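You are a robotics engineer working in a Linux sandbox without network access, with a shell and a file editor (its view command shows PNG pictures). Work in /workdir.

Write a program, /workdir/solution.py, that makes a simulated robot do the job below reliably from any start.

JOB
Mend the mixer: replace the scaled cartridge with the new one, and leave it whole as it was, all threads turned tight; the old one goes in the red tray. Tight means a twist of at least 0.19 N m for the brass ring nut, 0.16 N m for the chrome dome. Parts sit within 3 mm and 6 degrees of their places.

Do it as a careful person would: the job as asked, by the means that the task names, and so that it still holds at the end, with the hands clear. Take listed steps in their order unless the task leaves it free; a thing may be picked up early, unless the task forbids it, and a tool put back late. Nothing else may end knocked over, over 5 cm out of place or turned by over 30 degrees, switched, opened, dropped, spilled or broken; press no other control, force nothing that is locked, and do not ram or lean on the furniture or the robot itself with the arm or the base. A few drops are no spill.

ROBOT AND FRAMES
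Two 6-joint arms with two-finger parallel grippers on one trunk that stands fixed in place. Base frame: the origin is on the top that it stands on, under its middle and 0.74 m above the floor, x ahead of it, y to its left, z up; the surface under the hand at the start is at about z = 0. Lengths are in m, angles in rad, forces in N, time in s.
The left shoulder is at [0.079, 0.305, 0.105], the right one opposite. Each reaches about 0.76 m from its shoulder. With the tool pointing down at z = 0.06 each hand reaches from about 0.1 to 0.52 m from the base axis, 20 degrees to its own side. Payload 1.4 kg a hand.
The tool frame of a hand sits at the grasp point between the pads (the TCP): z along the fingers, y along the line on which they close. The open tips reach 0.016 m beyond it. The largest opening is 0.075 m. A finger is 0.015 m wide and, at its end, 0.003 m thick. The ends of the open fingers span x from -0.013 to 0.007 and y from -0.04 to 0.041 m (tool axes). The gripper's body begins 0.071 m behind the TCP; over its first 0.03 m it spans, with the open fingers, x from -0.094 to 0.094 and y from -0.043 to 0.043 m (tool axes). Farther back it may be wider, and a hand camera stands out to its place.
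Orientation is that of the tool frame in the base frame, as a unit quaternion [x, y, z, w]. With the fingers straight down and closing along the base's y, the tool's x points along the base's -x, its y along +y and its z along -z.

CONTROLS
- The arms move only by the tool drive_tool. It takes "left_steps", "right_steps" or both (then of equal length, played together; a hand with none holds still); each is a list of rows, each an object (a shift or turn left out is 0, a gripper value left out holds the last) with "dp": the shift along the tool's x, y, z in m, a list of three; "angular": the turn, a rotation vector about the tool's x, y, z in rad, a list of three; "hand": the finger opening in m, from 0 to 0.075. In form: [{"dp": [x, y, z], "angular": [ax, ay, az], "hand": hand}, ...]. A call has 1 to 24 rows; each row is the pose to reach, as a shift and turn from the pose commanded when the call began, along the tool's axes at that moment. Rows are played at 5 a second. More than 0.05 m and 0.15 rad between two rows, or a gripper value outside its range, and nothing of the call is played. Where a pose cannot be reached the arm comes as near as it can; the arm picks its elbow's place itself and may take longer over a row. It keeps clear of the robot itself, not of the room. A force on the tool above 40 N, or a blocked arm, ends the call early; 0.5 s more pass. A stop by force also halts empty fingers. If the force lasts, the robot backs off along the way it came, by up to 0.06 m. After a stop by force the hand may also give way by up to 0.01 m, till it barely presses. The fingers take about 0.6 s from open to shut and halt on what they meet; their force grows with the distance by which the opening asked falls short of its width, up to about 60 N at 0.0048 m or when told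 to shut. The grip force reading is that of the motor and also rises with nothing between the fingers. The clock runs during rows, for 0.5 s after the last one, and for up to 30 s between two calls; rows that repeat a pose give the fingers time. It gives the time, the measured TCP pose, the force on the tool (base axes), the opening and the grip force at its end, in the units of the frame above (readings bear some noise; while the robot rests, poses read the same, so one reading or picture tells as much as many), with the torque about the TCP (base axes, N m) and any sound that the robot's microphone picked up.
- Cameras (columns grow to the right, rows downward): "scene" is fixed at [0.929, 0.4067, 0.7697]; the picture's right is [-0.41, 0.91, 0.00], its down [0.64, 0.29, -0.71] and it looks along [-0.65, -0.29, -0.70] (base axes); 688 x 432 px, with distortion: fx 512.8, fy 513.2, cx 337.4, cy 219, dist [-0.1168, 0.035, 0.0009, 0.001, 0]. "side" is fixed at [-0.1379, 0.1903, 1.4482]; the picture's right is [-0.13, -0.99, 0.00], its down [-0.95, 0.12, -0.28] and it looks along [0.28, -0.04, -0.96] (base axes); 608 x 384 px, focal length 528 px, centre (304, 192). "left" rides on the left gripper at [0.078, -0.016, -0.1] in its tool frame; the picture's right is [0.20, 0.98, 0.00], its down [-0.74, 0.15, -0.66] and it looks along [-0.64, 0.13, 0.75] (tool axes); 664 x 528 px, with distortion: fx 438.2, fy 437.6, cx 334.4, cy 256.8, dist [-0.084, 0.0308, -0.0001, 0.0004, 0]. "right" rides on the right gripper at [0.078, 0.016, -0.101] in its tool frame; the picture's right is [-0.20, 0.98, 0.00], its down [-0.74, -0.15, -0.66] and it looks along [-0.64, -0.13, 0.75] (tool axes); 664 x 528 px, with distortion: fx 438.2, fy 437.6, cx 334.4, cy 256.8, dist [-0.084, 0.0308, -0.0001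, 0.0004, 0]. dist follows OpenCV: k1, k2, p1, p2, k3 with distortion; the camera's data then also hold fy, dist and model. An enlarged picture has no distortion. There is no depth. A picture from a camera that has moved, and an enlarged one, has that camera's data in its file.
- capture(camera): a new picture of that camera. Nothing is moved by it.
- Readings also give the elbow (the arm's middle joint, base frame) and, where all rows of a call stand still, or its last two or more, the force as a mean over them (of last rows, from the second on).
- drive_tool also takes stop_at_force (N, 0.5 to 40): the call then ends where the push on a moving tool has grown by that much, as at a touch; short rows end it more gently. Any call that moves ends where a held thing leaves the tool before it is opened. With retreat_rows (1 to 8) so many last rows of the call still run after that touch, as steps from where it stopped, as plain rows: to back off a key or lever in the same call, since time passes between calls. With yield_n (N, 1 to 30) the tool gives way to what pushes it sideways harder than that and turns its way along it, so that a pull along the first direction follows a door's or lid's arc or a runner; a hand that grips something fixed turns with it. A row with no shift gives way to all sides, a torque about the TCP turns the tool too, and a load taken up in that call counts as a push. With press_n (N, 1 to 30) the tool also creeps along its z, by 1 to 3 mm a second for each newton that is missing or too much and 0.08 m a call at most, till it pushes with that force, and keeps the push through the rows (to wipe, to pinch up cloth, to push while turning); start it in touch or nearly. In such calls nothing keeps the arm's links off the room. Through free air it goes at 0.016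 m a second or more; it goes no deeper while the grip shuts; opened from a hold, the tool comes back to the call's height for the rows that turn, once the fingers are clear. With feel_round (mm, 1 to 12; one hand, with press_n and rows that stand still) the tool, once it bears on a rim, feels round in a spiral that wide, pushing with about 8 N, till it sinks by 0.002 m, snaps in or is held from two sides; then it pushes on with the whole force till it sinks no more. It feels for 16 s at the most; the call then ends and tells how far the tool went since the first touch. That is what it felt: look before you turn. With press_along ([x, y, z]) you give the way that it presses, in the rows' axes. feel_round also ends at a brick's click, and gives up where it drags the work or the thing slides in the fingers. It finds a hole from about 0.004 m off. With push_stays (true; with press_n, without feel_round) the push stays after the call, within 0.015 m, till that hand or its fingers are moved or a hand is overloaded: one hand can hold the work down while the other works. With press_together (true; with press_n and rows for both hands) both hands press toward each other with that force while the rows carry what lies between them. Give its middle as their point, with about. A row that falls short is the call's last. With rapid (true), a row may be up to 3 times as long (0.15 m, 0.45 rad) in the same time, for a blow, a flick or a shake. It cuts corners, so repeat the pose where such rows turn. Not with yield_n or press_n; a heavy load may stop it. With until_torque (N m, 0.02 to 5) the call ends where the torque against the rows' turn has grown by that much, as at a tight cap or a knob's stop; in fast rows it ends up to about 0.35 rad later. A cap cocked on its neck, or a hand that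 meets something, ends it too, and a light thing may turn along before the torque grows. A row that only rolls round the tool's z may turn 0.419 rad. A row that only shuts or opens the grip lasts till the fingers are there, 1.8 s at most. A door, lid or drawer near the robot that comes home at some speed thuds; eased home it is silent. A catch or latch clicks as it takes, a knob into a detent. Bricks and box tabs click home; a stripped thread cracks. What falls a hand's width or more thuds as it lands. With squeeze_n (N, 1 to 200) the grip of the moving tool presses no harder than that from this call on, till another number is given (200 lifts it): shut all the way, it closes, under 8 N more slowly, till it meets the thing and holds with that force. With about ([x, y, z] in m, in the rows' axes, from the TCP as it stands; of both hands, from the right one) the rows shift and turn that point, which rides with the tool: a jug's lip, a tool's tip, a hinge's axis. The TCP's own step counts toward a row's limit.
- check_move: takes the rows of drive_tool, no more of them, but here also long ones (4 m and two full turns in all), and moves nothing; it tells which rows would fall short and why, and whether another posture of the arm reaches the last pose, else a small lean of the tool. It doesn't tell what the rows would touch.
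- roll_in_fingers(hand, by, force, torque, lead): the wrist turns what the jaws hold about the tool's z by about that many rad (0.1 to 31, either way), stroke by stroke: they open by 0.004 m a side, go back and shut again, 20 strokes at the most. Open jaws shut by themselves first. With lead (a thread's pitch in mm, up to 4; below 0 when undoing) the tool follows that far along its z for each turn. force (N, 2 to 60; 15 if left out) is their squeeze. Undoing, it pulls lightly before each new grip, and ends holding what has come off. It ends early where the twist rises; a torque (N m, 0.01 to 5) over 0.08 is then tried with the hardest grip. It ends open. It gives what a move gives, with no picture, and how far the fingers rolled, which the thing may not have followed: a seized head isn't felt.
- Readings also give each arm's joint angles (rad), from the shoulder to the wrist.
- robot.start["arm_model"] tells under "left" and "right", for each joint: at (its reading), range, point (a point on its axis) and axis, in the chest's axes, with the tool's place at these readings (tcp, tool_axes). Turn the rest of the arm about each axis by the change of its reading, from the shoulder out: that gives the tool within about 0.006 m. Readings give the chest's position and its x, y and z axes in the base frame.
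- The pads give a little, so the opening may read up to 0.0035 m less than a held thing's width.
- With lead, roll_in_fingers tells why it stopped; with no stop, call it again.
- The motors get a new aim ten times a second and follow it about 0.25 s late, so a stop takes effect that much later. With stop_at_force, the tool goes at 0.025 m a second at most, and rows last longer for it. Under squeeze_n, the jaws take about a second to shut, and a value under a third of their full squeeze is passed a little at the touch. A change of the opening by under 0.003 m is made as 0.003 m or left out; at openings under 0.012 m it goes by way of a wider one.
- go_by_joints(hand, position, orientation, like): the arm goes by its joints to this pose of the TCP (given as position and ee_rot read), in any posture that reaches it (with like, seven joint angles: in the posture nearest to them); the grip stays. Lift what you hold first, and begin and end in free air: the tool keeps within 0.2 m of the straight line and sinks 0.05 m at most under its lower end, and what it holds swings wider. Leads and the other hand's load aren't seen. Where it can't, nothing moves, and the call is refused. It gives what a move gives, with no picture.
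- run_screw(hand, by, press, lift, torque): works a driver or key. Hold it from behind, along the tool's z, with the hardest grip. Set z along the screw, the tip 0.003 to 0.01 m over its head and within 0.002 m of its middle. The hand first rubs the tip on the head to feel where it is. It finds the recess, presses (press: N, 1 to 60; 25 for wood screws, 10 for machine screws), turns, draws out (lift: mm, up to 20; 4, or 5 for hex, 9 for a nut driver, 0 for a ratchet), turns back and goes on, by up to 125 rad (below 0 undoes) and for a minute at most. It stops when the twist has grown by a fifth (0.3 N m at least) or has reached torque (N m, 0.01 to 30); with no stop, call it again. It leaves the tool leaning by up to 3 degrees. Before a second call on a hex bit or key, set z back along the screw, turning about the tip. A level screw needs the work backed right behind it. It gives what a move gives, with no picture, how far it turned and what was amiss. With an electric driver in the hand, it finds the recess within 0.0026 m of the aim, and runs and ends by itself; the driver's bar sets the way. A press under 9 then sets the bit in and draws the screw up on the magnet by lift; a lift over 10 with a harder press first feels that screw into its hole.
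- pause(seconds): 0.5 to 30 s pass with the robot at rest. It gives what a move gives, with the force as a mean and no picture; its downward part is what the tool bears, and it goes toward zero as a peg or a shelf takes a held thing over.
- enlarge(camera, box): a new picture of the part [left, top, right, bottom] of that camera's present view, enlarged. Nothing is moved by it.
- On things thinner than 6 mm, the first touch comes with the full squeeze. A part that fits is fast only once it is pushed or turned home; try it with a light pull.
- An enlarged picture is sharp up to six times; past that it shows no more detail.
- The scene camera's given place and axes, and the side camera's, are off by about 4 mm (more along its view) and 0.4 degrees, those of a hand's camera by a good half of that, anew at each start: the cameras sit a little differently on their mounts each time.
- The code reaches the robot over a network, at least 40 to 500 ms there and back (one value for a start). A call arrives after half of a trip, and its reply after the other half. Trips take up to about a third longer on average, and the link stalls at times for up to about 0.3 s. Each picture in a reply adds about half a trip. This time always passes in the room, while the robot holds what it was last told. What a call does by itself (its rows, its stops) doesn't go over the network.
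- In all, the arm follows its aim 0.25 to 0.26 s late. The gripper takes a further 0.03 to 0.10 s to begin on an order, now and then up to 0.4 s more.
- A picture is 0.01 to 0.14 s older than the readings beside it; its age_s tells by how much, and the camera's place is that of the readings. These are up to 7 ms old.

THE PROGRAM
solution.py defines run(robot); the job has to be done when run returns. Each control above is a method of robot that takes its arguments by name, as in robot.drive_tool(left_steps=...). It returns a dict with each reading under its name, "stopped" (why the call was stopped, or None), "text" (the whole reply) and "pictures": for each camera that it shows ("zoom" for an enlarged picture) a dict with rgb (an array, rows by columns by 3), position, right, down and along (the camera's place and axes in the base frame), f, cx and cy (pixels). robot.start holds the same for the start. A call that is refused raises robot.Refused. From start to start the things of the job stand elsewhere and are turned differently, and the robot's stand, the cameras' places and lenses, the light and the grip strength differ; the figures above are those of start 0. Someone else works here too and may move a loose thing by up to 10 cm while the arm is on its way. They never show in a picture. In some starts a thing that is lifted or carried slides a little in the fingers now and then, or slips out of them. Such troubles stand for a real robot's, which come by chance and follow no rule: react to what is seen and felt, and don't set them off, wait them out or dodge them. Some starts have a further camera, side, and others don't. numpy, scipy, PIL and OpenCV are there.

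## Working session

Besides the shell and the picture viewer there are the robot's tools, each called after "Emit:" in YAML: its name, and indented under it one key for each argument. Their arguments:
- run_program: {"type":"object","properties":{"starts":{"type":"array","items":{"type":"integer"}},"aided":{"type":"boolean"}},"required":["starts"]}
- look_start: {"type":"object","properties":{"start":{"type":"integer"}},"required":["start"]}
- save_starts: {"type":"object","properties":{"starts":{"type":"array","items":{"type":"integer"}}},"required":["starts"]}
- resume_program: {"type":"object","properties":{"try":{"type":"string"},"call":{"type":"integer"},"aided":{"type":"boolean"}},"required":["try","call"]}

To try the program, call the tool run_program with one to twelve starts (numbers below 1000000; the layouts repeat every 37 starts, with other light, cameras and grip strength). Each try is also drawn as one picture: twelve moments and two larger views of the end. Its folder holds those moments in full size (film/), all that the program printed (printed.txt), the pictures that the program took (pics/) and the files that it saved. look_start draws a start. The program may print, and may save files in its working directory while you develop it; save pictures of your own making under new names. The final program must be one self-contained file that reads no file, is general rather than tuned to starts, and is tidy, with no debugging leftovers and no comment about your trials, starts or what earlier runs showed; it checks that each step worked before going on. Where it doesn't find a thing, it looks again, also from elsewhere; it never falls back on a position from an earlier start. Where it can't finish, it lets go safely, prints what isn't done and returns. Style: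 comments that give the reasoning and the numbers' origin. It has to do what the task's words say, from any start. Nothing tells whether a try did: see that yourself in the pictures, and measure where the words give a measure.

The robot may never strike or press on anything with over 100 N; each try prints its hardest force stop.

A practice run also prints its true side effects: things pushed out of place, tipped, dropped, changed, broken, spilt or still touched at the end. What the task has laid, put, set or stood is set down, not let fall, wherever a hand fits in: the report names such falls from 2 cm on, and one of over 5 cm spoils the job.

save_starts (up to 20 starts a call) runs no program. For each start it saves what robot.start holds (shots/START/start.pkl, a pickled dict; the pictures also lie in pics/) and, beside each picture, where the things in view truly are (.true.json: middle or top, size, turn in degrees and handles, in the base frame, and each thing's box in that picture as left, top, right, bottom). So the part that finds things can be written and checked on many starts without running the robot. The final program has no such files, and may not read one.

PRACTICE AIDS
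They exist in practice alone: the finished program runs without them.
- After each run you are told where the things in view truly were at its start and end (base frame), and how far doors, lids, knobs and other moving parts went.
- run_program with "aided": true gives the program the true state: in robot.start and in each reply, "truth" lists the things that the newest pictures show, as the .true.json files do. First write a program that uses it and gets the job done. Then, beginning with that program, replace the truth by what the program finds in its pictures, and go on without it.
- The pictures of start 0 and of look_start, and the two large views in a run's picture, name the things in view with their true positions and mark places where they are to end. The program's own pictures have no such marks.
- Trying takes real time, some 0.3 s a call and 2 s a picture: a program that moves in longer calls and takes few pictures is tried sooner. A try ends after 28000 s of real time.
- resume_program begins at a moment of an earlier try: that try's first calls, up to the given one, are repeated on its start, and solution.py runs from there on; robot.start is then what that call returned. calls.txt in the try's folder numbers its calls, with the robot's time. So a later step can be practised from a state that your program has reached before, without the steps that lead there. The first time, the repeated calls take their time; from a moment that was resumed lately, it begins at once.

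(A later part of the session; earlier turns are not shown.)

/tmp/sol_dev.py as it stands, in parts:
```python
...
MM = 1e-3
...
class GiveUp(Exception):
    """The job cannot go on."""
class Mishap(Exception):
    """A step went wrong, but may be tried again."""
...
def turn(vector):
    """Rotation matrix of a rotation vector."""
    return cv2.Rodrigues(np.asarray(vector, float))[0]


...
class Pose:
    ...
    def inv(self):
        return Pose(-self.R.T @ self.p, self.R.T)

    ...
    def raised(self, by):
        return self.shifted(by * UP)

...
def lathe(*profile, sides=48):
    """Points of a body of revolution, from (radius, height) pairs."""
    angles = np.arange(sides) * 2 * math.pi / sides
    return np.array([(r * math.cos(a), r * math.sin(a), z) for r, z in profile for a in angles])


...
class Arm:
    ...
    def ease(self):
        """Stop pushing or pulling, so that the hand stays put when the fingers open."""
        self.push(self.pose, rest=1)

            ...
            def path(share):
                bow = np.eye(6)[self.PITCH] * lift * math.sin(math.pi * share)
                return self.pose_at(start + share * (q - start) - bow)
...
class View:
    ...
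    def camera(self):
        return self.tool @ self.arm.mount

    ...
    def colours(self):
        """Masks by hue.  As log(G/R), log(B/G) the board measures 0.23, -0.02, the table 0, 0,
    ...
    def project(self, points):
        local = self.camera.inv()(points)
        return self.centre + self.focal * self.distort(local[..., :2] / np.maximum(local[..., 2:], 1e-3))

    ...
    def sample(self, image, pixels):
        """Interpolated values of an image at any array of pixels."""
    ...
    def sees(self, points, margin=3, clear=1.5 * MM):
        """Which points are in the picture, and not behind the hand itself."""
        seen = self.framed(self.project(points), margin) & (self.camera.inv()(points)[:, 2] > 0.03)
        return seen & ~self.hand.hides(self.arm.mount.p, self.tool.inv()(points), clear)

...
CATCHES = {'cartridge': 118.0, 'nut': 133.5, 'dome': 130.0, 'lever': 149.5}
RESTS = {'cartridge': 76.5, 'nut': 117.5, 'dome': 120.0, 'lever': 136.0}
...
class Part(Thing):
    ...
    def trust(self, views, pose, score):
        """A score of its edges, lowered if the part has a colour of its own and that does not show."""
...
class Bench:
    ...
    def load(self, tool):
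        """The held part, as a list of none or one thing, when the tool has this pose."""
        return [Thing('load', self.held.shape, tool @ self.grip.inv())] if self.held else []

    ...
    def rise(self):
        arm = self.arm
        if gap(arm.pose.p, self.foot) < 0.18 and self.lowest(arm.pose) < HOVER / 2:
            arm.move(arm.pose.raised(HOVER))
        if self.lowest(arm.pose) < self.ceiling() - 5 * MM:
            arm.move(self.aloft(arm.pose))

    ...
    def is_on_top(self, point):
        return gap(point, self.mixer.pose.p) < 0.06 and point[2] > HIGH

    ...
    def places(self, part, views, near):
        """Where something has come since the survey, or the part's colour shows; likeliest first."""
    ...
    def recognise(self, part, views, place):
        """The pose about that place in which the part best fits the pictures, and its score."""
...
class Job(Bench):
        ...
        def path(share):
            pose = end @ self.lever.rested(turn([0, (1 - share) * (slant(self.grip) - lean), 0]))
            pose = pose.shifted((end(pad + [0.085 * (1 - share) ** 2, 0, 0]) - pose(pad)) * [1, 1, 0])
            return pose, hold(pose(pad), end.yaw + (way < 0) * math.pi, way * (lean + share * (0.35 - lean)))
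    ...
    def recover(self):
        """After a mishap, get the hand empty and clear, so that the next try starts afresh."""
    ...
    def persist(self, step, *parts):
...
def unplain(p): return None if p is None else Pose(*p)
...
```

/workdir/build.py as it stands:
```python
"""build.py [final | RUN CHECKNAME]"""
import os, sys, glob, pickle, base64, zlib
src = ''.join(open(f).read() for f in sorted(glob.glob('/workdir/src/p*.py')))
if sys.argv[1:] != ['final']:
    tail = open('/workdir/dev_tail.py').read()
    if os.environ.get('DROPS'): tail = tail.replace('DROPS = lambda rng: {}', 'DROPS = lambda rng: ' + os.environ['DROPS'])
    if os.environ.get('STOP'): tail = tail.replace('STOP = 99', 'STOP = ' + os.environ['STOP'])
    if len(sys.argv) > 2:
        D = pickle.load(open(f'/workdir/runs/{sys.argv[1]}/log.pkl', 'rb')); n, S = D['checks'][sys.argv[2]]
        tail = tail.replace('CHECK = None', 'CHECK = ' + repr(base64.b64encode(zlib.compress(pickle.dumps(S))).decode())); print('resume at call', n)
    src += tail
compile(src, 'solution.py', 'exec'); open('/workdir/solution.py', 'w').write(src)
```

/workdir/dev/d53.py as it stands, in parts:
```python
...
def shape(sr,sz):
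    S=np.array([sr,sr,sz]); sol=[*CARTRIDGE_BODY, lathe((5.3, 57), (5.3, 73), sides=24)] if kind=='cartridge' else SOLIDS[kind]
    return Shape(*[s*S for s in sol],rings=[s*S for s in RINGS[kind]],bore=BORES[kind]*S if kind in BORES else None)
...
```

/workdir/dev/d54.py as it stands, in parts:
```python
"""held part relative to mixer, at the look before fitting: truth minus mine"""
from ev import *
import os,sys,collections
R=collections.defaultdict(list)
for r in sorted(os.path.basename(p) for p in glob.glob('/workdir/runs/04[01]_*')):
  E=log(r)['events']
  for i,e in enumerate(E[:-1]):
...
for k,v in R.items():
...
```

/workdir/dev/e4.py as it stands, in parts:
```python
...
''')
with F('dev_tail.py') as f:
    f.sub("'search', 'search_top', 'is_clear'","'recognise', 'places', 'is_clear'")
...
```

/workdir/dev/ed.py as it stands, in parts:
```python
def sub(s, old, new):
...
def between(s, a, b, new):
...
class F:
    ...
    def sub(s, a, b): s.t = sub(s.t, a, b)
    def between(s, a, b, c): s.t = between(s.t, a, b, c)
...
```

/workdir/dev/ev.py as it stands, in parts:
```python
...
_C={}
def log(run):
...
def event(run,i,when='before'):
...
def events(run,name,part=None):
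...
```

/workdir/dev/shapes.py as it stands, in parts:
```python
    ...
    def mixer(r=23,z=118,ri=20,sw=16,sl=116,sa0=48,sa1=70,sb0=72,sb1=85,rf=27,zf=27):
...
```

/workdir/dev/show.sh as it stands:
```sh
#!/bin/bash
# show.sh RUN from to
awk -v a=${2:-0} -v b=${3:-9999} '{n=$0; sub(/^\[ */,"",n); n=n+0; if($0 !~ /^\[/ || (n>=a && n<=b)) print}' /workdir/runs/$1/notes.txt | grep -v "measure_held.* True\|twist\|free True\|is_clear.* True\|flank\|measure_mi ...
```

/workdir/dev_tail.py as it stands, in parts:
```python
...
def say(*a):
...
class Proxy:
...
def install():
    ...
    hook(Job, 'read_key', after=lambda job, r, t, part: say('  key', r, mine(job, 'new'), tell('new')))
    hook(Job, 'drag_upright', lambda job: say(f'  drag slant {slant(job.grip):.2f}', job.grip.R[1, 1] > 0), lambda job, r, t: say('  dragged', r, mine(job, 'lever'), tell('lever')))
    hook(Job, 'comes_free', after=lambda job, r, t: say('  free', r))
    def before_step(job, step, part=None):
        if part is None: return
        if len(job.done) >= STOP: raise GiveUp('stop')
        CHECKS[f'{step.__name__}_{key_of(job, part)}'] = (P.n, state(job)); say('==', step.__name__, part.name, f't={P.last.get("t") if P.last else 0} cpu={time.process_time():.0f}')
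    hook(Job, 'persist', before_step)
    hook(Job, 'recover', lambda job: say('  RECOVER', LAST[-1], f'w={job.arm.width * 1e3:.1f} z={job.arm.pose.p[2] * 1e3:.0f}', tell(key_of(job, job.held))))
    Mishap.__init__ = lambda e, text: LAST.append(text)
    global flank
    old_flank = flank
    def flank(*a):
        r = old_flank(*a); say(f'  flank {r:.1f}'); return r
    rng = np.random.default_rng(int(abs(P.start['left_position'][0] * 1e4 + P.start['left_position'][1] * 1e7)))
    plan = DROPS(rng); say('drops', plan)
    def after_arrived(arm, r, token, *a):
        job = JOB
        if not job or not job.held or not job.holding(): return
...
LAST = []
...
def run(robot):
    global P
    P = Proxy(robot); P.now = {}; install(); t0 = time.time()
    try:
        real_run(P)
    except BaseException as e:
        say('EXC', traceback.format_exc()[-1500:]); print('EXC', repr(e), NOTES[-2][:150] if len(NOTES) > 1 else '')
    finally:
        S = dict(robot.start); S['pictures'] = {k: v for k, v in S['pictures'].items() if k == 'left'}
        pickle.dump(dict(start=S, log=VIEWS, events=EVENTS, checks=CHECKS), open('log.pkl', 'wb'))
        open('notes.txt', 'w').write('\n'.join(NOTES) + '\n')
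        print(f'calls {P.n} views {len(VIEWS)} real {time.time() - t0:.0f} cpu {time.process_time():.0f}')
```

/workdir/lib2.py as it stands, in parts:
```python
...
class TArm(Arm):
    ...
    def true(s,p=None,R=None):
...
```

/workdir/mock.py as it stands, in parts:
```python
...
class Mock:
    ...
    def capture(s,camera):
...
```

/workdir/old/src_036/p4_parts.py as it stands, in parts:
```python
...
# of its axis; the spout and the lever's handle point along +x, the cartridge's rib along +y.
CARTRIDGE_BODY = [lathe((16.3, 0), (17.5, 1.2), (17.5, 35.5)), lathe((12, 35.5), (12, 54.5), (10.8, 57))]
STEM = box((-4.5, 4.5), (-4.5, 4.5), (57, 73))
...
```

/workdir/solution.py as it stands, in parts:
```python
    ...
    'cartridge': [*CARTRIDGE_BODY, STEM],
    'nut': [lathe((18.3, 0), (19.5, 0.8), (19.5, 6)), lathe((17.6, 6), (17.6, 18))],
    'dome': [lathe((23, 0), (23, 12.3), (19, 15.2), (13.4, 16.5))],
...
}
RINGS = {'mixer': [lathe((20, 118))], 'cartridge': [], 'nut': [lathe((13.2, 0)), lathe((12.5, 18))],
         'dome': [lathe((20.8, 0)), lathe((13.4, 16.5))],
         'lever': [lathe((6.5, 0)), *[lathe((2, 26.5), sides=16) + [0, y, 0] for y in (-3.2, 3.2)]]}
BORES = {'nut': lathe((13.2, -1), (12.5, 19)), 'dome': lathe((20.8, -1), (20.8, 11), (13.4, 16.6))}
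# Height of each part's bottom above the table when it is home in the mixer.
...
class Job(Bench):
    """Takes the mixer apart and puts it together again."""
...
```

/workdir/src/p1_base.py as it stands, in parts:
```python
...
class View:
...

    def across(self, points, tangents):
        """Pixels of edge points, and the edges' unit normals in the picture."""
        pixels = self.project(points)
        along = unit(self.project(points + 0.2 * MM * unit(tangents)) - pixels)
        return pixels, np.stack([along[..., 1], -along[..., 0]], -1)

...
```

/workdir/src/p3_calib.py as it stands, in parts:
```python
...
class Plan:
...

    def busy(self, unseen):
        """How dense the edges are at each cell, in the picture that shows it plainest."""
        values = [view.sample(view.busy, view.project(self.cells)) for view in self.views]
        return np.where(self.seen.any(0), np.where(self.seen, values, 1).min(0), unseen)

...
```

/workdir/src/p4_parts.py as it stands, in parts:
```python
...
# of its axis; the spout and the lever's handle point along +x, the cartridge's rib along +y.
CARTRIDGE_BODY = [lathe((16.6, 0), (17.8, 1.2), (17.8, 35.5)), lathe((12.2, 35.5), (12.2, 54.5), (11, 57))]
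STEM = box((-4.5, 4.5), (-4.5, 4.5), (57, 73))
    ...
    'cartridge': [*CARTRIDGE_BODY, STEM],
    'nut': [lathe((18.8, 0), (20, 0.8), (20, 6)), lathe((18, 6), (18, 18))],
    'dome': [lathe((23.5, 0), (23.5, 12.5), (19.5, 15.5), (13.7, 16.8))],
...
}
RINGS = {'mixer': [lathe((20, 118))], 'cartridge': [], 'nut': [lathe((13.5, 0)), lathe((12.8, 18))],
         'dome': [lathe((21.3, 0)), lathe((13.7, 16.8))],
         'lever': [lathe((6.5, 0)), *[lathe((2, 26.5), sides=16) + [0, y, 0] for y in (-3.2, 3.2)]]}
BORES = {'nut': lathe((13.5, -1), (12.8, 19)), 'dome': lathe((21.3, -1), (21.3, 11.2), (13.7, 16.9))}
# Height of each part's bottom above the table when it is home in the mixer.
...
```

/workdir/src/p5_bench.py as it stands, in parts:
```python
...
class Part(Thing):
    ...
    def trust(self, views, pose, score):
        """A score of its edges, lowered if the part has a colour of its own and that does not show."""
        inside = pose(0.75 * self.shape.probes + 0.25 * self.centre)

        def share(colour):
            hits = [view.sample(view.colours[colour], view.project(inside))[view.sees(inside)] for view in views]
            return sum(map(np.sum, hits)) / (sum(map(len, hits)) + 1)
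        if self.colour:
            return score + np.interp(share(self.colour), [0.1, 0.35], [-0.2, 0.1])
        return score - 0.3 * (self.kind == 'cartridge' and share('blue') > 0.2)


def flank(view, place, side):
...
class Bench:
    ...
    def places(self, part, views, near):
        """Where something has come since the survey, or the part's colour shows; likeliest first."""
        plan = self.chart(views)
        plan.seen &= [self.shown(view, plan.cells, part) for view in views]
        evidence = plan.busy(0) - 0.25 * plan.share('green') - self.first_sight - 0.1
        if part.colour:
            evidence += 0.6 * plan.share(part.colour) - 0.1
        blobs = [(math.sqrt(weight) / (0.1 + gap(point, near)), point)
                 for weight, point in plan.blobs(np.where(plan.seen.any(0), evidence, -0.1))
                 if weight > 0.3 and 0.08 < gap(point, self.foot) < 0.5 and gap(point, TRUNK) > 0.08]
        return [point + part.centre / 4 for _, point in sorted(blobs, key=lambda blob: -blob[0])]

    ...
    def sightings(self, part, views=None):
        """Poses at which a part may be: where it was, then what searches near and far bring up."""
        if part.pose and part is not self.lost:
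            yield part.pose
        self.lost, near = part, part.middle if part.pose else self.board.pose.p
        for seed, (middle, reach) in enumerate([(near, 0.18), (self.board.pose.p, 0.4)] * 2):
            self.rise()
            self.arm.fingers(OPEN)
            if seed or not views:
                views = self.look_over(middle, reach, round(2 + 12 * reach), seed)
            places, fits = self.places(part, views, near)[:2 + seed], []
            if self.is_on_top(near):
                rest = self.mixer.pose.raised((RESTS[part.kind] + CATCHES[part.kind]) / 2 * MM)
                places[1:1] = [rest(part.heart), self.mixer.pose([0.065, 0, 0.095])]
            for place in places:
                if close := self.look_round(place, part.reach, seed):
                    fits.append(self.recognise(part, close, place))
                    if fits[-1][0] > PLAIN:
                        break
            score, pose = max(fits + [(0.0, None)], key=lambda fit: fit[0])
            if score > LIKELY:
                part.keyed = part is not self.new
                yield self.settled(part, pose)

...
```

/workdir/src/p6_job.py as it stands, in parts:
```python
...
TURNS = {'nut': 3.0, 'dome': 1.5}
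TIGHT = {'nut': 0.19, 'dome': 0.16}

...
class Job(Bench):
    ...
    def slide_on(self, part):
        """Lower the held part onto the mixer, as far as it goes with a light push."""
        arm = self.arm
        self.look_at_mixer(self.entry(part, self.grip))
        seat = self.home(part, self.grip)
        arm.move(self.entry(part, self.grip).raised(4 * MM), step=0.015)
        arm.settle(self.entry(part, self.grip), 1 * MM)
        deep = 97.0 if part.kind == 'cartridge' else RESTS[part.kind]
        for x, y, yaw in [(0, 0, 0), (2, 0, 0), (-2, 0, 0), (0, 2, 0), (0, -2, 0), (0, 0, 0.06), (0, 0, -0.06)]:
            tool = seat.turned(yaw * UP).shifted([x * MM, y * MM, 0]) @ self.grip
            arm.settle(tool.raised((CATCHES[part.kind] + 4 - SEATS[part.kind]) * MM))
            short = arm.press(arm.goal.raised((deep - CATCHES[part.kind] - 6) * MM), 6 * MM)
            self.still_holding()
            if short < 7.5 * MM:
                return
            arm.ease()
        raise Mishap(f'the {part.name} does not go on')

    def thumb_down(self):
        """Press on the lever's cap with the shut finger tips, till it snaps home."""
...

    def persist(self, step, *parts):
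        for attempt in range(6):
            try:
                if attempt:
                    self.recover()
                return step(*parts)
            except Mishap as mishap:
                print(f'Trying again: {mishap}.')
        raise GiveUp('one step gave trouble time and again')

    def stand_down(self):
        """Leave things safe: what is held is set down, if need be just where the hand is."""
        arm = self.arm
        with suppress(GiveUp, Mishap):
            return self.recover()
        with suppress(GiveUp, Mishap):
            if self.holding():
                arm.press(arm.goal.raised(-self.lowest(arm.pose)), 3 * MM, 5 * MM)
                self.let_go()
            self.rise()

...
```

```bash
cd /workdir/dev; cat > e60.py <<'E'
from ed import *
with F('p4') as f:
    f.sub("lathe((16.6, 0), (17.8, 1.2), (17.8, 35.5)), lathe((12.2, 35.5), (12.2, 54.5), (11, 57))","lathe((16.3, 0), (17.5, 1.2), (17.5, 35.5)), lathe((12, 35.5), (12, 54.5), (10.8, 57))")
    f.sub("lathe((18.8, 0), (20, 0.8), (20, 6)), lathe((18, 6), (18, 18))","lathe((18.3, 0), (19.5, 0.8), (19.5, 6)), lathe((17.6, 6), (17.6, 18))")
    f.sub("lathe((13.5, 0)), lathe((12.8, 18))","lathe((13.2, 0)), lathe((12.5, 18))")
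    f.sub("lathe((13.5, -1), (12.8, 19))","lathe((13.2, -1), (12.5, 19))")
E
python e60.py; diff ../src/p4_parts.py ../old/src_036/p4_parts.py | head -30; time python d54.py; python - <<'E'
import json,glob
f=sorted(glob.glob('/workdir/shots/*/pics/*scene*.true.json'))[0]
for t in json.load(open(f)): print({k:v for k,v in t.items() if k in('name','size','centre','foot_top_z')}) if isinstance(t,dict) else print(t)
E
```

```text
16,17c16,17
<     'nut': [lathe((18.3, 0), (19.5, 0.8), (19.5, 6)), lathe((17.6, 6), (17.6, 18))],
<     'dome': [lathe((23.5, 0), (23.5, 12.5), (19.5, 15.5), (13.7, 16.8))],
---
>     'nut': [lathe((19.5, 0), (19.5, 6)), lathe((18, 6), (18, 18))],
>     'dome': [lathe((23, 0), (23, 12.5), (13.8, 16.5))],
20,23c20,22
< RINGS = {'mixer': [lathe((20, 118))], 'cartridge': [], 'nut': [lathe((13.2, 0)), lathe((12.5, 18))],
<          'dome': [lathe((21.3, 0)), lathe((13.7, 16.8))],
<          'lever': [lathe((6.5, 0)), *[lathe((2, 26.5), sides=16) + [0, y, 0] for y in (-3.2, 3.2)]]}
< BORES = {'nut': lathe((13.2, -1), (12.5, 19)), 'dome': lathe((21.3, -1), (21.3, 11.2), (13.7, 16.9))}
---
> RINGS = {'mixer': [lathe((20, 118))], 'cartridge': [], 'nut': [lathe((12.5, 18))],
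>          'dome': [lathe((13.8, 16.5))],
>          'lever': [lathe((2, 26.5), sides=16) + [0, y, 0] for y in (-3.2, 3.2)]}
39c38
<     return Shape(*placed(SOLIDS), rings=placed(RINGS), bore=BORES.get(kinds[0]))
---
>     return Shape(*placed(SOLIDS), rings=placed(RINGS))
83,87d81
< def doubled(normals):
<     """Directions in the form in which `View.grain` holds them."""
<     return np.c_[normals[:, 0] ** 2 - normals[:, 1] ** 2, 2 * normals[:, 0] * normals[:, 1]]
< 
< 
89a84,85
>     normals = view.across(points, tangents)[1]
>     way = np.c_[normals[:, 0] ** 2 - normals[:, 1] ** 2, 2 * normals[:, 0] * normals[:, 1]]
91d86
<     way = doubled(view.across(points, tangents)[1])
new 23 mean [ 0.1   0.99 -1.91  0.04] sd [1.28 0.66 0.57 0.68]
nut 23 mean [1.07 0.05 0.06 2.22] sd [1.18 0.64 1.5  1.15]
dome 23 mean [ 0.14 -0.19 -0.74  2.14] sd [1.21 0.58 1.44 0.98]
lever 24 mean [ 0.76  0.17 -0.09  1.33] sd [1.41 0.69 0.74 0.49]
time_s
things
real	0m28.644s
user	0m36.022s
sys	0m0.826s
```

```bash
cd /workdir; dev/show.sh 041_start148 | grep -v "closed\|press from" | head -60; cat dev/d45.py; cat dev/d42.py
```

```text
[ 0] drops {np.str_('remove_nut'): np.float64(0.14277999149816956), np.str_('fit_lever'): np.float64(0.7447410337338765)}
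[ 37] e0 places new v15 2 [] d=[-149.5 235.7 31.1] ; d=[-136.5 294.6 21.1] | T[-150. 236.9 10. ] y-90 t0
[ 43] e1 recognise new v18 0.6 [] M[-149.7 239.6 11.5] y-163 t0 | T[-150. 236.9 10. ] y-90 t0
[ 43] == remove lever t=None cpu=22
[ 53] ! heard: pop
[ 65] == remove chrome dome t=137.4 cpu=23
[101] == remove ring nut t=214.7 cpu=26
[143] DROP remove_nut 0 10
[144] RECOVER injected drop w=0.0 z=194 T[ -0. -2.1 118. ] y13 t14
[155] e9 places nut v27 8 [] d=[-47.9 -29.8 33.8] ; d=[ -63.8 -139.1 24.2] ; d=[-69. 129.8 24.3] | T[ -0. -2.1 118. ] y13 t14
[161] e10 recognise nut v30 0.12 [] M[-81.1 -43. 44. ] y-97 t75 | T[ -0. -2.1 118. ] y13 t14
[167] e11 recognise nut v33 0.23 [] M[ -34.9 -136.6 29.6] y75 t176 | T[ -0. -2.1 118. ] y13 t14
[183] e12 places nut v40 7 [] d=[ -61.4 -132.3 24.3] ; d=[-37.1 -28.8 36.8] ; d=[-201.2 -281.6 14.3] | true nut(old) d=[ -0. -2.1 118. ] y13 t14
[189] e13 recognise nut v43 0.28 [] M[ -34. -137.3 27.9] y18 t176 | true nut(old) d=[ -0. -2.1 118. ] y13 t14
[195] e14 recognise nut v46 0.17 [] M[-69. -53.3 42.6] y-82 t75 | T[ -0. -2.1 118. ] y13 t14
[202] e15 recognise nut v49 0.08 [] M[-194.3 -274.9 10.4] y66 t89 | true nut(old) d=[ -0. -2.1 118. ] y13 t14
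[212] e16 places nut v53 10 [] d=[-54.2 -20.7 34.3] ; d=[-61.8 133.3 24.3] ; d=[111.5 283.8 14.3] | T[ -0. -2.1 118. ] y13 t14
[218] e17 recognise nut v56 0.23 [] M[-67.1 -52.9 40.2] y-89 t72 | T[ -0. -2.1 118. ] y13 t14
[225] e18 recognise nut v59 0.07 [] M[-67.9 160.8 32.4] y-154 t105 | T[ -0. -2.1 118. ] y13 t14
[232] e19 recognise nut v62 0.36 [] M[101.3 294. 22.6] y-109 t132 | T[ -0. -2.1 118. ] y13 t14
[239] e20 recognise nut v65 0.1 [] M[ 26.4 161.5 38.9] y-149 t119 | T[ -0. -2.1 118. ] y13 t14
[239] pick nut pad [ 0. -0. 5.] z [9.2 1.1 3.7] access 0.22
[243] e21 measure nut v66 True [0.34] M[ 91.4 284.5 26.7] y-116 t131 | true nut(old) d=[ -0. -2.1 118. ] y13 t14
[272] e22 places nut v73 9 [] d=[-63. -25.7 32.1] ; d=[ -62.1 -143.2 24.3] ; d=[-25. -18.7 37. ] | true nut(old) d=[ -0. -2.1 118. ] y13 t14
[279] e23 recognise nut v76 0.16 [] M[-72.8 -47.1 54.3] y-102 t110 | true nut(old) d=[ -0. -2.1 118. ] y13 t14
[285] e24 recognise nut v79 0.21 [] M[ -35.3 -136. 30.4] y-39 t172 | true nut(old) d=[ -0. -2.1 118. ] y13 t14
[291] e25 recognise nut v82 0.24 [] M[-34.9 20.4 55.8] y-109 t134 | T[ -0. -2.1 118. ] y13 t14
[297] e26 recognise nut v85 0.09 [] M[-161. -119.6 25.9] y113 t104 | true nut(old) d=[ -0. -2.1 118. ] y13 t14
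[304] e27 recognise nut v88 0.15 [] M[45.2 31.3 32.3] y78 t20 | T[ -0. -2.1 118. ] y13 t14
[304] RECOVER the fingers missed the ring nut w=74.9 z=255 -
from ev import *
import os,time,sys
CASES=[]
for r in sorted(os.path.basename(p) for p in glob.glob('/workdir/runs/039_*')):
    E=log(r)['events']
    for i,e in enumerate(E):
        if e['name']=='recognise' and e['part']=='lever' and E[i-1]['name']=='places': CASES.append((r,i))
out=[]
for r,i in CASES[int(sys.argv[1])::2]:
    job,V,e=event(r,i); t0=time.time(); job.lost=job.lever
    s,p=job.recognise(job.lever,V,e['args'][0]); p=job.settled(job.lever,p)
    T=e['truth'].get('lever'); M=[l['truth'] for l in log(r)['log'] if l['truth']]
    my=[t['yaw'] for L in M for t in L if 'basin mixer' in t['name']][0]
    out.append(f"{r[-3:]}e{i} {wrap(T['yaw']-my,360):.0f},{T['tilt']}/{np.degrees(wrap(p.yaw-job.mixer.pose.yaw)):.0f},{np.degrees(p.tilt):.0f} {s:.2f}({e['result'][0]:.2f}) {time.time()-t0:.0f}s" if T else 'no truth')
print('\n'.join(out))
from ev import *
import os,time,sys
RUNS=sorted(os.path.basename(p) for p in glob.glob('/workdir/runs/037_*')); out=[]
for r in RUNS:
    for i in events(r,'toss'):
        job,V,e=event(r,i); part=getattr(job,e['part']); t0=time.time()
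        s,p=job.recognise(part,V[e['nover']:],e['place']); p=job.settled(part,p)
        out.append(f"{r[-3:]} {e['part']} {e['truth'][e['part']]['tilt']}/{np.degrees(p.tilt):.0f} {s:.2f} {time.time()-t0:.0f}s")
print(' | '.join(out))
```

```bash
cd /workdir/dev; cat > e61.py <<'E'
from ed import *
with F('p3') as f:
    f.sub('''    def busy(self, unseen):''','''    def specks(self, colour):
        """Like `share`, but without the areas of that colour that are too wide to be a part."""
        share = self.share(colour).reshape(self.shape).astype(np.float32)
        wide = (cv2.GaussianBlur(share, (0, 0), 0.03 / self.CELL) > 0.5).astype(np.uint8)
        return (share * (cv2.distanceTransform(1 - wide, cv2.DIST_L2, 3) > 0.04 / self.CELL)).ravel()

    def busy(self, unseen):''')
with F('p5') as f:
    f.sub("0.6 * plan.share(part.colour) - 0.1","0.6 * plan.specks(part.colour) - 0.1")
    f.between('''        inside = pose(0.75''','''        if self.colour:
            return score +''','''        inside = pose(0.75 * self.shape.probes + 0.25 * self.centre)
        around = 1.6 * np.linalg.norm(self.centre - self.shape.corners, axis=1).max() * lathe((1, 0))

        def share(colour):
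            """How much more of the part has this colour than of what shows round it."""
            own = np.concatenate([view.tinted(colour, inside) for view in views])
            rest = np.concatenate([view.tinted(colour, pose(self.centre) + around @ view.camera.R.T)
                                   for view in views])
            return own.sum() / (len(own) + 1) - 2 * rest.sum() / (len(rest) + 1)
''')
    f.sub('''            if self.is_on_top(near):
                rest = self.mixer.pose.raised((RESTS[part.kind] + CATCHES[part.kind]) / 2 * MM)
                places[1:1] = [rest(part.heart), self.mixer.pose([0.065, 0, 0.095])]
''','''            if part.pose:
                # The plan shows nothing of what has come to rest on the mixer's top or its spout.
                rest = self.mixer.pose.raised((RESTS[part.kind] + CATCHES[part.kind]) / 2 * MM)
                rank = 1 if self.is_on_top(near) else len(places)
                places[rank:rank] = [rest(part.heart), self.mixer.pose([0.065, 0, 0.095])]
''')
with F('p1') as f:
    f.sub('''    def across(self, points, tangents):''','''    def tinted(self, colour, points):
        """For those of the points that the picture shows: whether they have this colour."""
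        return self.sample(self.colours[colour], self.project(points))[self.sees(points)]

    def across(self, points, tangents):''')
with F('p6') as f:
    f.sub('''        for x, y, yaw in [(0, 0, 0), (2, 0, 0), (-2, 0, 0), (0, 2, 0), (0, -2, 0), (0, 0, 0.06), (0, 0, -0.06)]:
''','''        for x, y, yaw in FEELING[:len(FEELING) - 2 * part.round]:
''')
    f.sub('''TIGHT = {''','''# Where a part is tried in turn if it does not go on: mm along and across the spout, and its turn.
# The pictures place it to about 1.3 mm along and 0.7 mm across; the parts' lead-ins take up 2 mm.
FEELING = [(0, 0, 0), (2, 0, 0), (-2, 0, 0), (0, 2, 0), (0, -2, 0), (4, 1, 0), (-4, -1, 0), (3, -2, 0),
           (-3, 2, 0), (0, 0, 0.06), (0, 0, -0.06)]
TIGHT = {''')
E
python e61.py; cat > d55.py <<'E'
from ev import *
import os
r='041_start148'
for i in events(r,'places'):
    job,V,e=event(r,i); part=getattr(job,e['part']); job.lost=part
    P=job.places(part,V,e['args'][0]); print(i,e['part'],[job.mixer.pose.inv()(p)[:2].round(3).tolist() for p in P[:5]])
job,V,e=event(r,19); print(job.recognise(job.nut,V,e['args'][0])[0])
# trust on all logged measure events: old vs new
import collections
R=collections.defaultdict(list)
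for r in sorted(os.path.basename(p) for p in glob.glob('/workdir/runs/04[01]_*')):
    for i,e in enumerate(log(r)['events']):
        if e['name'] in('measure','recognise') and e['part'] in('nut','new','old'):
            ok=e['result'] if e['name']=='measure' else e['result'][0]>0.45
            if not ok: continue
            job,V,e=event(r,i,'after'); part=getattr(job,e['part'])
            pose=part.pose if e['name']=='measure' else unplain(e['result'][1])
            R[e['part'],e['name']].append((round(part.trust(V,pose,0.0),2),r[-3:],i))
for k,v in R.items(): print(k,len(v),sorted(v)[:6])
E
python d55.py
```

```text
0 new [[0.218, -0.174], [0.225, -0.234]]
9 nut [[0.038, 0.042], [0.016, 0.15], [0.108, -0.1], [-0.117, -0.08], [0.095, 0.171]]
12 nut [[0.016, 0.143], [0.026, 0.039], [0.099, 0.332], [0.08, 0.017], [-0.104, -0.05]]
16 nut [[0.045, 0.037], [0.102, -0.106], [-0.013, -0.305], [0.056, -0.182], [0.014, -0.204]]
22 nut [[0.051, 0.045], [0.018, 0.026], [0.014, 0.152], [0.126, 0.139], [-0.06, -0.025]]
0.056498276281946536
('new', 'recognise') 35 [(np.float64(0.1), '109', 1), (np.float64(0.1), '112', 1), (np.float64(0.1), '112', 19), (np.float64(0.1), '112', 22), (np.float64(0.1), '112', 25), (np.float64(0.1), '113', 1)]
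('old', 'measure') 24 [(np.float64(0.0), '109', 14), (np.float64(0.0), '112', 14), (np.float64(0.0), '113', 14), (np.float64(0.0), '114', 14), (np.float64(0.0), '117', 14), (np.float64(0.0), '120', 14)]
('new', 'measure') 181 [(np.float64(0.1), '109', 15), (np.float64(0.1), '109', 16), (np.float64(0.1), '109', 17), (np.float64(0.1), '109', 18), (np.float64(0.1), '109', 19), (np.float64(0.1), '109', 22)]
('nut', 'measure') 28 [(np.float64(-0.2), '148', 21), (np.float64(0.1), '109', 25), (np.float64(0.1), '112', 42), (np.float64(0.1), '113', 26), (np.float64(0.1), '114', 29), (np.float64(0.1), '117', 28)]
('nut', 'recognise') 6 [(np.float64(0.1), '151', 10), (np.float64(0.1), '152', 12), (np.float64(0.1), '157', 11), (np.float64(0.1), 'rt5', 11), (np.float64(0.1), 'rt5', 29), (np.float64(0.1), 't18', 41)]
('old', 'recognise') 2 [(np.float64(0.0), '154', 14), (np.float64(0.0), '154', 26)]
```

```bash
cd /workdir/dev; cat > e62.py <<'E'
from ed import *
with F('p6') as f:
    f.between('''# Where a part is tried in turn''','''TIGHT = {''','''# Where a part is tried in turn if it does not go on, in mm.  The pictures place it to about
# 1.3 mm along x and 0.7 mm along y, and the parts' lead-ins take up about 2 mm.
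FEELING = [(0, 0), (2, 0), (-2, 0), (0, 2), (0, -2), (4, 1), (-4, -1), (3, -2), (-3, 2)]
''')
    f.sub('''        for x, y, yaw in FEELING[:len(FEELING) - 2 * part.round]:
''','''        tries = [(x, y, 0) for x, y in FEELING] + [(0, 0, 0.06), (0, 0, -0.06)] * (not part.round)
        while tries:
            x, y, yaw = tries.pop(0)
''')
    f.sub('''            if short < 7.5 * MM:
                return
            arm.ease()
''','''            if short < 7.5 * MM:
                return
            if part is self.new and short < 17 * MM and not yaw:
                tries = [(x, y, 0.06), (x, y, -0.06)]       # it is in the bore, but the rib has caught
            arm.ease()
''')
    f.between('''    def persist(self, step, *parts):''','''    def stand_down''','''    def persist(self, step, *parts):
        """Carry out a step, starting it afresh after a mishap or a picture that defeats the fits."""
        for attempt in range(6):
            try:
                if attempt:
                    self.recover()
                return step(*parts)
            except GiveUp:
                raise
            except Exception as mishap:
                print(f'Trying again: {mishap}.')
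        raise GiveUp('one step gave trouble time and again')

''')
    f.sub('''        with suppress(GiveUp, Mishap):
            return self.recover()
        with suppress(GiveUp, Mishap):''','''        with suppress(Exception):
            return self.recover()
        with suppress(Exception):''')
    f.sub('''            self.rise()
            print('The mixer is mended.')''','''            with suppress(Mishap):
                self.rise()
            print('The mixer is mended.')''')
with F('dev_tail.py') as f:
    f.sub('''    Mishap.__init__ = lambda e, text: LAST.append(text)
''','''    def mishap_init(e, text): LAST.append(text); e.args = (text,)
    Mishap.__init__ = mishap_init
    global print
    def print(*a):
        e = sys.exc_info()[1]
        if e is not None and not isinstance(e, (Mishap, GiveUp)): say('EXC', traceback.format_exc()[-1500:]); sys.stdout.write('EXC ')
        sys.stdout.write(' '.join(map(str, a)) + '\\n')
''')
    f.sub("say('  RECOVER', LAST[-1],","say('  RECOVER', LAST[-1:],")
E
python e62.py; cd ..; for d in runs/03[6-9]_* runs/04*; do if grep -q "== fit lever" $d/notes.txt; then awk '/== fit lever/{f=1} f' $d/notes.txt | grep -A1 "heard: snap" | tail -1 | sed 's/.*-> //' | cut -c1-60 | tr '\n' ' '; awk '/== fit lever/{f=1} f' $d/notes.txt | grep -q "heard: snap" || echo -n "NOSNAP $d"; echo; fi; done | awk '{print $4,$5}' | sort -n | tr '\n' ';'
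```

```text
 ;2.5 F=8.0;4.7 F=14.6;5.1 F=13.4;5.9 F=16.2;5.9 F=17.0;5.9 F=17.9;6.1 F=15.1;6.1 F=18.2;6.2 F=16.9;6.5 F=15.4;6.5 F=17.7;6.6 F=16.5;6.7 F=17.6;6.9 F=17.1;6.9 F=19.2;7.1 F=19.3;7.3 F=18.7;7.3 F=19.4;7.3 F=21.6;7.6 F=16.2;7.7 F=19.8;7.8 F=18.6;7.8 F=18.8;7.8 F=19.1;7.9 F=18.1;7.9 F=19.0;7.9 F=19.6;8.0 F=19.2;8.4 F=20.4;8.7 F=15.8;9.2 F=20.6;
```

```bash
cd /workdir; for d in runs/04*; do awk '/== fit lever/{f=1} f' $d/notes.txt | grep -A1 "heard: snap" | tail -1 | sed 's/.*-> //' | cut -c1-40 | tr '\n' ' '; echo $d; done | sort -k4 -n | tail -5; python build.py 040_start113 fit_lever; cat >> solution.py <<'E'
Job.press_home = lambda self, part: None
E
tail -12 runs/040_start113/notes.txt | cut -c1-220
```

```text
short 9.8 lag 7.9 F=18.1 w=44.0 true lev runs/041_start150
short 9.8 lag 8.0 F=19.2 w=44.1 true lev runs/040_start147
short 10.1 lag 8.4 F=20.4 w=44.1 true le runs/040_start117
short 10.6 lag 8.7 F=15.8 w=44.1 true le runs/040_start112
short 9.2 lag 9.2 F=20.6 w=44.1 true lev runs/040_start120
resume at call 415
[413]   twist 0.34 true dome d=[ -0.   -0.1 118. ] yaw=-170 tilt=0
[415] == fit lever t=752.7 cpu=30
[415]   pick lever pad [ 0.  -0.  14.7] z [-3.4  0.  -9.4] access 1.00
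[420]   e32 measure lever v41 True [0.72] mine d=[-122.7 -110.    10.1] yaw=33 tilt=0 | true lever d=[-122.4 -112.2   10. ] yaw=35 tilt=0
[427]   press from  -> short -0.2 lag -0.2 F=0.4 w=70.4 
[430]   closed w=43.9 true lever d=[-122.4 -111.2   10. ] yaw=35 tilt=0
[435]   e33 measure_held lever v42 True [0.65, 0.63] mine d=[  0.1  34.8 168.6] yaw=1 tilt=1 | true lever d=[ -2.8  32.7 167. ] yaw=1 tilt=0
[435]   e34 measure_mixer  v42 True [0.6] moved [ 1.9  1.  -1.5] z=2.1
[446]   press from mine d=[  0.5  -0.2 155.8] yaw=0 tilt=0 | true lever d=[  0.    0.1 152. ] yaw=0 tilt=1 -> short 1.3 lag 1.3 F=5.4 w=43.9 true lever d=[  0.    0.1 136. ] yaw=0 tilt=0
[451]    ! heard: snap
[451]   press from mine d=[ -0.1  -0.3 137.6] yaw=0 tilt=0 | true lever d=[  0.    0.1 136. ] yaw=0 tilt=0 -> short 9.7 lag 7.8 F=18.8 w=43.9 true lever d=[  0.   -0.9 136. ] yaw=0 tilt=0
[458]   e35 measure_mixer  v43 True [0.64] moved [ 0.6 -0.3 -1.7] z=0.3
```

Emit:
resume_program:
  try: "040_start113"
  call: 415
  aided: true

```text
start 113: the program ran to its end; ended at 753 s after 0 calls; force stops 0; side effects: none; picture: runs/042_start113/film.png
truly, at the start (base frame, m): new cartridge middle [0.194, 0.442, 0.047], turned 3.0 degrees; chrome dome middle [0.382, 0.247, 0.126], turned 161.0 degrees; tap lever middle [0.348, 0.259, 0.152], turned 161.0 degrees; scrap top [0.36, 0.445, 0.014], turned -90.0 degrees; red tray middle [0.36, 0.445, 0.023], turned -90.0 degrees; basin mixer middle [0.365, 0.253, 0.064], turned 161.0 degrees; tap board middle [0.32, 0.22, 0.005], turned -90.0 degrees; basin mixer leaflet middle [0.594, -0.117, 0.133], turned -91.0 degrees; yellow t-shirt middle [0.49, 0.632, 0.022], its own corners (two of the hem, then the upper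 outer ends) [[0.513, 0.581, 0.003], [0.484, 0.636, 0.002], [0.552, 0.664, 0.001], [0.375, 0.588, 0.002]], the middle of its top edge [0.455, 0.677, 0.002], 22% lying open; iron middle [0.741, -0.52, 0.196], turned -90.0 degrees
truly, at the end (base frame, m): new cartridge middle [0.383, 0.246, 0.113], turned 162.0 degrees; chrome dome middle [0.382, 0.247, 0.126], turned -9.0 degrees; tap lever middle [0.225, 0.125, 0.026], turned -164.0 degrees; scaled cartridge middle [0.362, 0.444, 0.051], turned -149.0 degrees; scrap top [0.36, 0.445, 0.014], turned -90.0 degrees; basin mixer middle [0.365, 0.253, 0.064], turned 161.0 degrees; tap board middle [0.32, 0.22, 0.005], turned -90.0 degrees; red tray middle [0.36, 0.445, 0.023], turned -90.0 degrees; basin mixer leaflet middle [0.594, -0.117, 0.133], turned -91.0 degrees; iron middle [0.741, -0.52, 0.196], turned -90.0 degrees; yellow t-shirt middle [0.49, 0.632, 0.022], its own corners (two of the hem, then the upper outer ends) [[0.513, 0.581, 0.003], [0.484, 0.636, 0.002], [0.552, 0.664, 0.001], [0.375, 0.588, 0.002]], the middle of its top edge [0.455, 0.677, 0.002], 22% lying open
EXC EXC KeyError('left') [  0] drops {}
calls 0 views 0 real 0 cpu 1
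```

```bash
cd /workdir; cat runs/042_start113/notes.txt | tail -12; sed -n 410,420p runs/040_start113/calls.txt | cut -c1-150
```

```text
[  0] EXC Traceback (most recent call last):
  File "solution.py", line 2558, in run
    real_run(P)
    ~~~~~~~~^^^
  File "solution.py", line 2389, in run
    Job(Arm(robot, 'left')).mend()
        ~~~^^^^^^^^^^^^^^^
  File "solution.py", line 325, in __init__
    self.given_mount = self.kin.tool.inv() @ camera_pose(robot.start['pictures'][side])
                                                         ~~~~~~~~~~~~~~~~~~~~~~~^^^^^^
KeyError: 'left'

410 745.3 s drive_tool
411 746.4 s drive_tool
412 747.5 s drive_tool
413 748.9 s drive_tool
414 751.0 s drive_tool
415 752.7 s drive_tool
416 754.0 s drive_tool
417 755.7 s drive_tool
418 758.0 s drive_tool
419 759.8 s drive_tool
420 760.0 s capture
```

```bash
cd /workdir/dev; cat > e63.py <<'E'
from ed import *
with F('dev_tail.py') as f:
    f.sub('''    P = Proxy(robot); P.now''','''    if 'left' not in robot.start['pictures']: robot.start['pictures'].update(robot.capture(camera='left')['pictures'])
    P = Proxy(robot); P.now''')
E
python e63.py; cd ..;  python build.py 040_start113 fit_lever; cat >> solution.py <<'E'
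Job.press_home = lambda self, part: None
E
```

```text
resume at call 415
```

Emit:
resume_program:
  try: "040_start113"
  call: 415
  aided: true

```text
start 113: the program ran to its end; ended at 821 s after 51 calls; force stops 0; side effects: none; picture: runs/043_start113/film.png
truly, at the start (base frame, m): new cartridge middle [0.194, 0.442, 0.047], turned 3.0 degrees; chrome dome middle [0.382, 0.247, 0.126], turned 161.0 degrees; tap lever middle [0.348, 0.259, 0.152], turned 161.0 degrees; scrap top [0.36, 0.445, 0.014], turned -90.0 degrees; red tray middle [0.36, 0.445, 0.023], turned -90.0 degrees; basin mixer middle [0.365, 0.253, 0.064], turned 161.0 degrees; tap board middle [0.32, 0.22, 0.005], turned -90.0 degrees; basin mixer leaflet middle [0.594, -0.117, 0.133], turned -91.0 degrees; yellow t-shirt middle [0.49, 0.632, 0.022], its own corners (two of the hem, then the upper outer ends) [[0.513, 0.581, 0.003], [0.484, 0.636, 0.002], [0.552, 0.664, 0.001], [0.375, 0.588, 0.002]], the middle of its top edge [0.455, 0.677, 0.002], 22% lying open; iron middle [0.741, -0.52, 0.196], turned -90.0 degrees
truly, at the end (base frame, m): new cartridge middle [0.383, 0.246, 0.113], turned 162.0 degrees; chrome dome middle [0.382, 0.247, 0.126], turned -9.0 degrees; tap lever middle [0.348, 0.258, 0.152], turned 162.0 degrees; scaled cartridge middle [0.362, 0.444, 0.051], turned -149.0 degrees; scrap top [0.36, 0.445, 0.014], turned -90.0 degrees; basin mixer middle [0.365, 0.253, 0.064], turned 161.0 degrees; tap board middle [0.32, 0.22, 0.005], turned -90.0 degrees; basin mixer leaflet middle [0.594, -0.117, 0.133], turned -91.0 degrees; red tray middle [0.36, 0.445, 0.023], turned -90.0 degrees; iron middle [0.741, -0.52, 0.196], turned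 -90.0 degrees
The mixer is mended.
calls 50 views 3 real 84 cpu 2
```

```bash
cd /workdir; cat runs/043_start113/notes.txt | cut -c1-220
```

```text
[  0] drops {}
[  0] == fit lever t=0 cpu=0
[  0]   pick lever pad [ 0.  -0.  14.7] z [-3.4  0.  -9.4] access 1.00
[  5]   e0 measure lever v0 True [0.71] mine d=[-122.6 -109.3   10.2] yaw=34 tilt=0 | true lever d=[-122.4 -112.2   10. ] yaw=35 tilt=0
[ 11]   press from  -> short -0.9 lag -0.9 F=1.0 w=70.4 
[ 13]   closed w=44.0 true lever d=[-121.4 -111.2   10. ] yaw=35 tilt=0
[ 18]   e1 measure_held lever v1 True [0.66, 0.57] mine d=[  0.9  34.6 169.2] yaw=0 tilt=0 | true lever d=[ -1.8  33.7 167. ] yaw=1 tilt=0
[ 18]   e2 measure_mixer  v1 True [0.66] moved [ 2.3  0.7 -1.9] z=1.7
[ 29]   press from mine d=[ -0.2  -0.1 155.2] yaw=0 tilt=0 | true lever d=[  0.2   0.7 153. ] yaw=1 tilt=1 -> short 2.1 lag 2.1 F=5.2 w=44.0 true lever d=[  0.2  -0.3 136. ] yaw=1 tilt=0
[ 45]    ! heard: snap
[ 45]   press from  -> short 13.5 lag 9.5 F=21.3 w=0.0 
[ 50]   e3 measure_mixer  v2 True [0.67] moved [-0.4 -0.8 -1.4] z=0.3
```

```bash
cd /workdir; for n in 100 105 110 120; do echo -n "$n: "; cat src/p*.py | awk -v n=$n 'length>n' | wc -l; done; python - <<'E'
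import ast,re,glob
src=''.join(open(f).read() for f in sorted(glob.glob('/workdir/src/p*.py')))
t=ast.parse(src)
names=[]
for n in ast.walk(t):
    if isinstance(n,(ast.FunctionDef,ast.ClassDef)): names.append(n.name)
for n in t.body:
    if isinstance(n,ast.Assign):
        for x in ast.walk(n.targets[0]):
            if isinstance(x,ast.Name): names.append(x.id)
for n in sorted(set(names)):
    c=len(re.findall(r'\b'+n+r'\b',src))
    if c<2: print('unused',n)
nod=[n.name for n in ast.walk(t) if isinstance(n,(ast.FunctionDef)) and not ast.get_docstring(n) and n.end_lineno-n.lineno>5]
print(nod)
print(re.findall(r'self\.(\w+)',src).__len__())
import collections
c=collections.Counter(re.findall(r'\.(\w+)',src)); print([k for k in set(re.findall(r'self\.(\w+)',src)) if c[k]<2])
E
```

```text
100: 113
105: 52
110: 29
120: 5
unused __call__
unused __matmul__
['__init__', '__init__', 'take', 'window', '__init__', 'distort', '__init__', '__init__', '__init__', 'find_tray', 'best_hold', 'unscrew', 'remove', 'fit', 'mend', 'merit', 'merit']
894
['vantage', 'is_clear', 'is_threaded', 'discard', 'screw_on', 'rays', 'fetch', 'slide_on', 'survey', 'pick', 'HAND_SHIFT', 'drag_upright', 'settled', 'tray_stayed', 'FOOT', 'play', 'measure_mixer', 'stand_down', 'parking', 'look_round', 'recognise', 'attitude', 'fit', 'read_key', 'OFFSET', 'press_home', 'is_borne', 'places', 'cap_holds', 'handle_holds', 'pull_off', 'force', 'window', 'check_tray', 'unscrew', 'STRETCH', 'twist', 'HAND_TURN', 'thumb_down']
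```

```bash
cd /workdir; for d in runs/03[3-6]_* runs/04[01]*; do [ -f $d/notes.txt ] && awk -v d=${d#runs/} '/== /{s=$0; sub(/.*== /,"",s); sub(/ t=.*/,"",s)} /RECOVER/ && !/injected/{l=$0; sub(/.*RECOVER/,"",l); gsub(/a move ended early: stopped in|\(left hand\): |; the commanded pose is now the measured one|true [a-z]* /,"",l); print d, s, ":", substr(l,1,120)}' $d/notes.txt; done; ls runs | cut -c1-3 | uniq -c | tail -14 | tr '\n' ' '
```

```text
033_start10 fit ring nut :  the fingers missed the ring nut w=0.0 z=36 d=[-100. -311.   10.] yaw=-34 tilt=0
033_start12 fit new cartridge :  the new cartridge does not go on w=8.5 z=181 d=[  0.   0. 106.] yaw=87 tilt=1
033_start12 fit new cartridge :  the new cartridge does not go on w=8.5 z=181 d=[  0.   0. 106.] yaw=87 tilt=1
033_start12 fit new cartridge :  the new cartridge does not go on w=8.5 z=181 d=[  0.   0. 106.] yaw=87 tilt=1
033_start12 fit new cartridge :  the new cartridge does not go on w=8.5 z=181 d=[  0.   0. 106.] yaw=87 tilt=1
033_start16 fit new cartridge :   row 5 the held thing left the tool w=0.0 z=75 d=[-247.3  108.    -7. ] yaw=-90 tilt=90
033_start18 fit lever :  the fingers missed the lever w=21.6 z=32 d=[ -55.8 -160.6   10. ] yaw=-41 tilt=0
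033_start33 fit new cartridge :  the new cartridge does not go on w=8.5 z=180 d=[ -1.   1. 106.] yaw=176 tilt=1
033_start33 fit new cartridge :  the new cartridge does not go on w=8.4 z=182 d=[ -1.   2. 107.] yaw=177 tilt=0
033_start33 fit new cartridge :  the new cartridge does not go on w=8.5 z=180 d=[  0.   1. 106.] yaw=176 tilt=1
033_start33 fit new cartridge :  the new cartridge does not go on w=8.4 z=181 d=[ -1.   0. 106.] yaw=176 tilt=0
033_start5 remove ring nut :   row 6 the held thing left the tool w=0.0 z=182 d=[  2.   1. 118.] yaw=11 tilt=18
033_start5 fit ring nut :  the ring nut is not in the fingers as it should be w=36.4 z=191 d=[  1. -36. 200.] yaw=-5 tilt=0
033_start5 fit ring nut :  the ring nut is not in the fingers as it should be w=36.4 z=89 d=[-68. 160.  88.] yaw=62 tilt=17
033_start5 fit ring nut :  the ring nut is not in the fingers as it should be w=36.4 z=89 d=[-69. 160.  89.] yaw=62 tilt=17
033_start5 fit ring nut :  the ring nut is not in the fingers as it should be w=36.4 z=90 d=[-68. 161.  90.] yaw=62 tilt=17
034_start102 remove lever :   row 5 the held thing left the tool w=0.0 z=192 d=[  39.1 -116.7   10. ] yaw=-39 tilt=0
035_start109 remove chrome dome :   row 4 the force on the tool passed its limit at 48 N (the readings are from after the stop) w=58.9 z=39 -
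035_start111 remove chrome dome :   row 6 the force on the tool passed its limit at 40 N (the readings are from after the stop) w=58.9 z=148 -
035_start112 remove lever :   row 2 the force on the tool passed its limit at 52 N (the readings are from after the stop) w=57.8 z=56 -
035_start112 remove lever :   row 2 the force on the tool passed its limit at 59 N (the readings are from after the stop) w=57.8 z=54 -
035_start112 remove lever :  a move is out of reach w=43.7 z=55 d=[ -90.7 -107.3   22. ] yaw=30 tilt=89
036_start117 fit chrome dome :  the chrome dome does not go on w=45.5 z=142 d=[ 10.   -2.1 125. ] yaw=137 tilt=170
036_start117 fit chrome dome :   row 2 the force on the tool passed its limit at 54 N (the readings are from after the stop) w=65.1 z=72 -
036_start119 fit new cartridge :  the new cartridge does not go on w=8.5 z=192 d=[ -4.    1.9 114. ] yaw=-93 tilt=9
036_start121 fit lever :   row 5 the held thing left the tool w=0.0 z=80 d=[ -93.2 -129.3   10. ] yaw=-15 tilt=0
036_start122 remove lever :   row 7 the held thing left the tool w=0.0 z=184 d=[-104.5 -195.9    0. ] yaw=32 tilt=169
036_start122 fit lever :  a move ended early: out of reach w=57.6 z=57 -
036_start122 fit lever :  a move ended early: out of reach w=74.8 z=71 -
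036_start122 fit lever :  a move ended early: out of reach w=57.6 z=57 -
036_start122 fit lever :  a move ended early: out of reach w=57.6 z=56 -
036_start122 fit lever :  a move ended early: out of reach w=57.6 z=57 -
036_start124 remove lever :   row 7 the held thing left the tool w=0.0 z=179 d=[-96.7 -66.   -2. ] yaw=129 tilt=137
036_start125 fit new cartridge :  the new cartridge does not go on w=8.3 z=182 d=[  0.   0. 106.] yaw=87 tilt=1
036_start125 fit new cartridge :   row 4 the held thing left the tool w=0.0 z=135 d=[-104.  155.   10.] yaw=119 tilt=0
036_start125 fit ring nut :   row 5 the held thing left the tool w=0.0 z=84 d=[-106. -246.   10.] yaw=149 tilt=0
036_start125 fit ring nut :   row 5 the held thing left the tool w=0.0 z=85 d=[-109. -243.   10.] yaw=150 tilt=0
036_start125 fit ring nut :  the ring nut does not get tight w=36.8 z=139 -
036_start125 fit ring nut :  the ring nut does not get tight w=37.1 z=136 -
036_start125 fit ring nut :  a move ended early: out of reach w=36.5 z=78 d=[-110.  153.   42.] yaw=135 tilt=165
040_start120 fit lever :   row 5 the held thing left the tool w=0.0 z=82 d=[-107.1 -117.6   10. ] yaw=23 tilt=0
040_start125 remove lever :   row 4 the held thing left the tool w=0.0 z=187 d=[ 28.8 -88.1   7. ] yaw=-42 tilt=3
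040_start5 remove ring nut :   row 5 the held thing left the tool w=0.0 z=181 d=[  0.   0. 117.] yaw=14 tilt=0
041_start148 remove ring nut :  the fingers missed the ring nut w=74.9 z=255 -
041_start150 fit new cartridge :   row 4 the held thing left the tool w=0.0 z=212 d=[-253.   246.9   -7. ] yaw=40 tilt=90
041_start150 fit new cartridge :   row 4 the held thing left the tool w=0.0 z=76 d=[-302.   219.9   -8. ] yaw=-139 tilt=90
041_start152 fit lever :  the lever does not go on w=43.7 z=169 d=[ -4.1   1.5 148. ] yaw=-4 tilt=1
041_start157 fit lever :   row 5 the held thing left the tool w=0.0 z=82 d=[-110.1 -111.4   10. ] yaw=33 tilt=0
      1 030       1 031       1 032      10 033       7 034       8 035      12 036      12 037       6 038       6 039      12 040      12 041       1 042       1 043 
```

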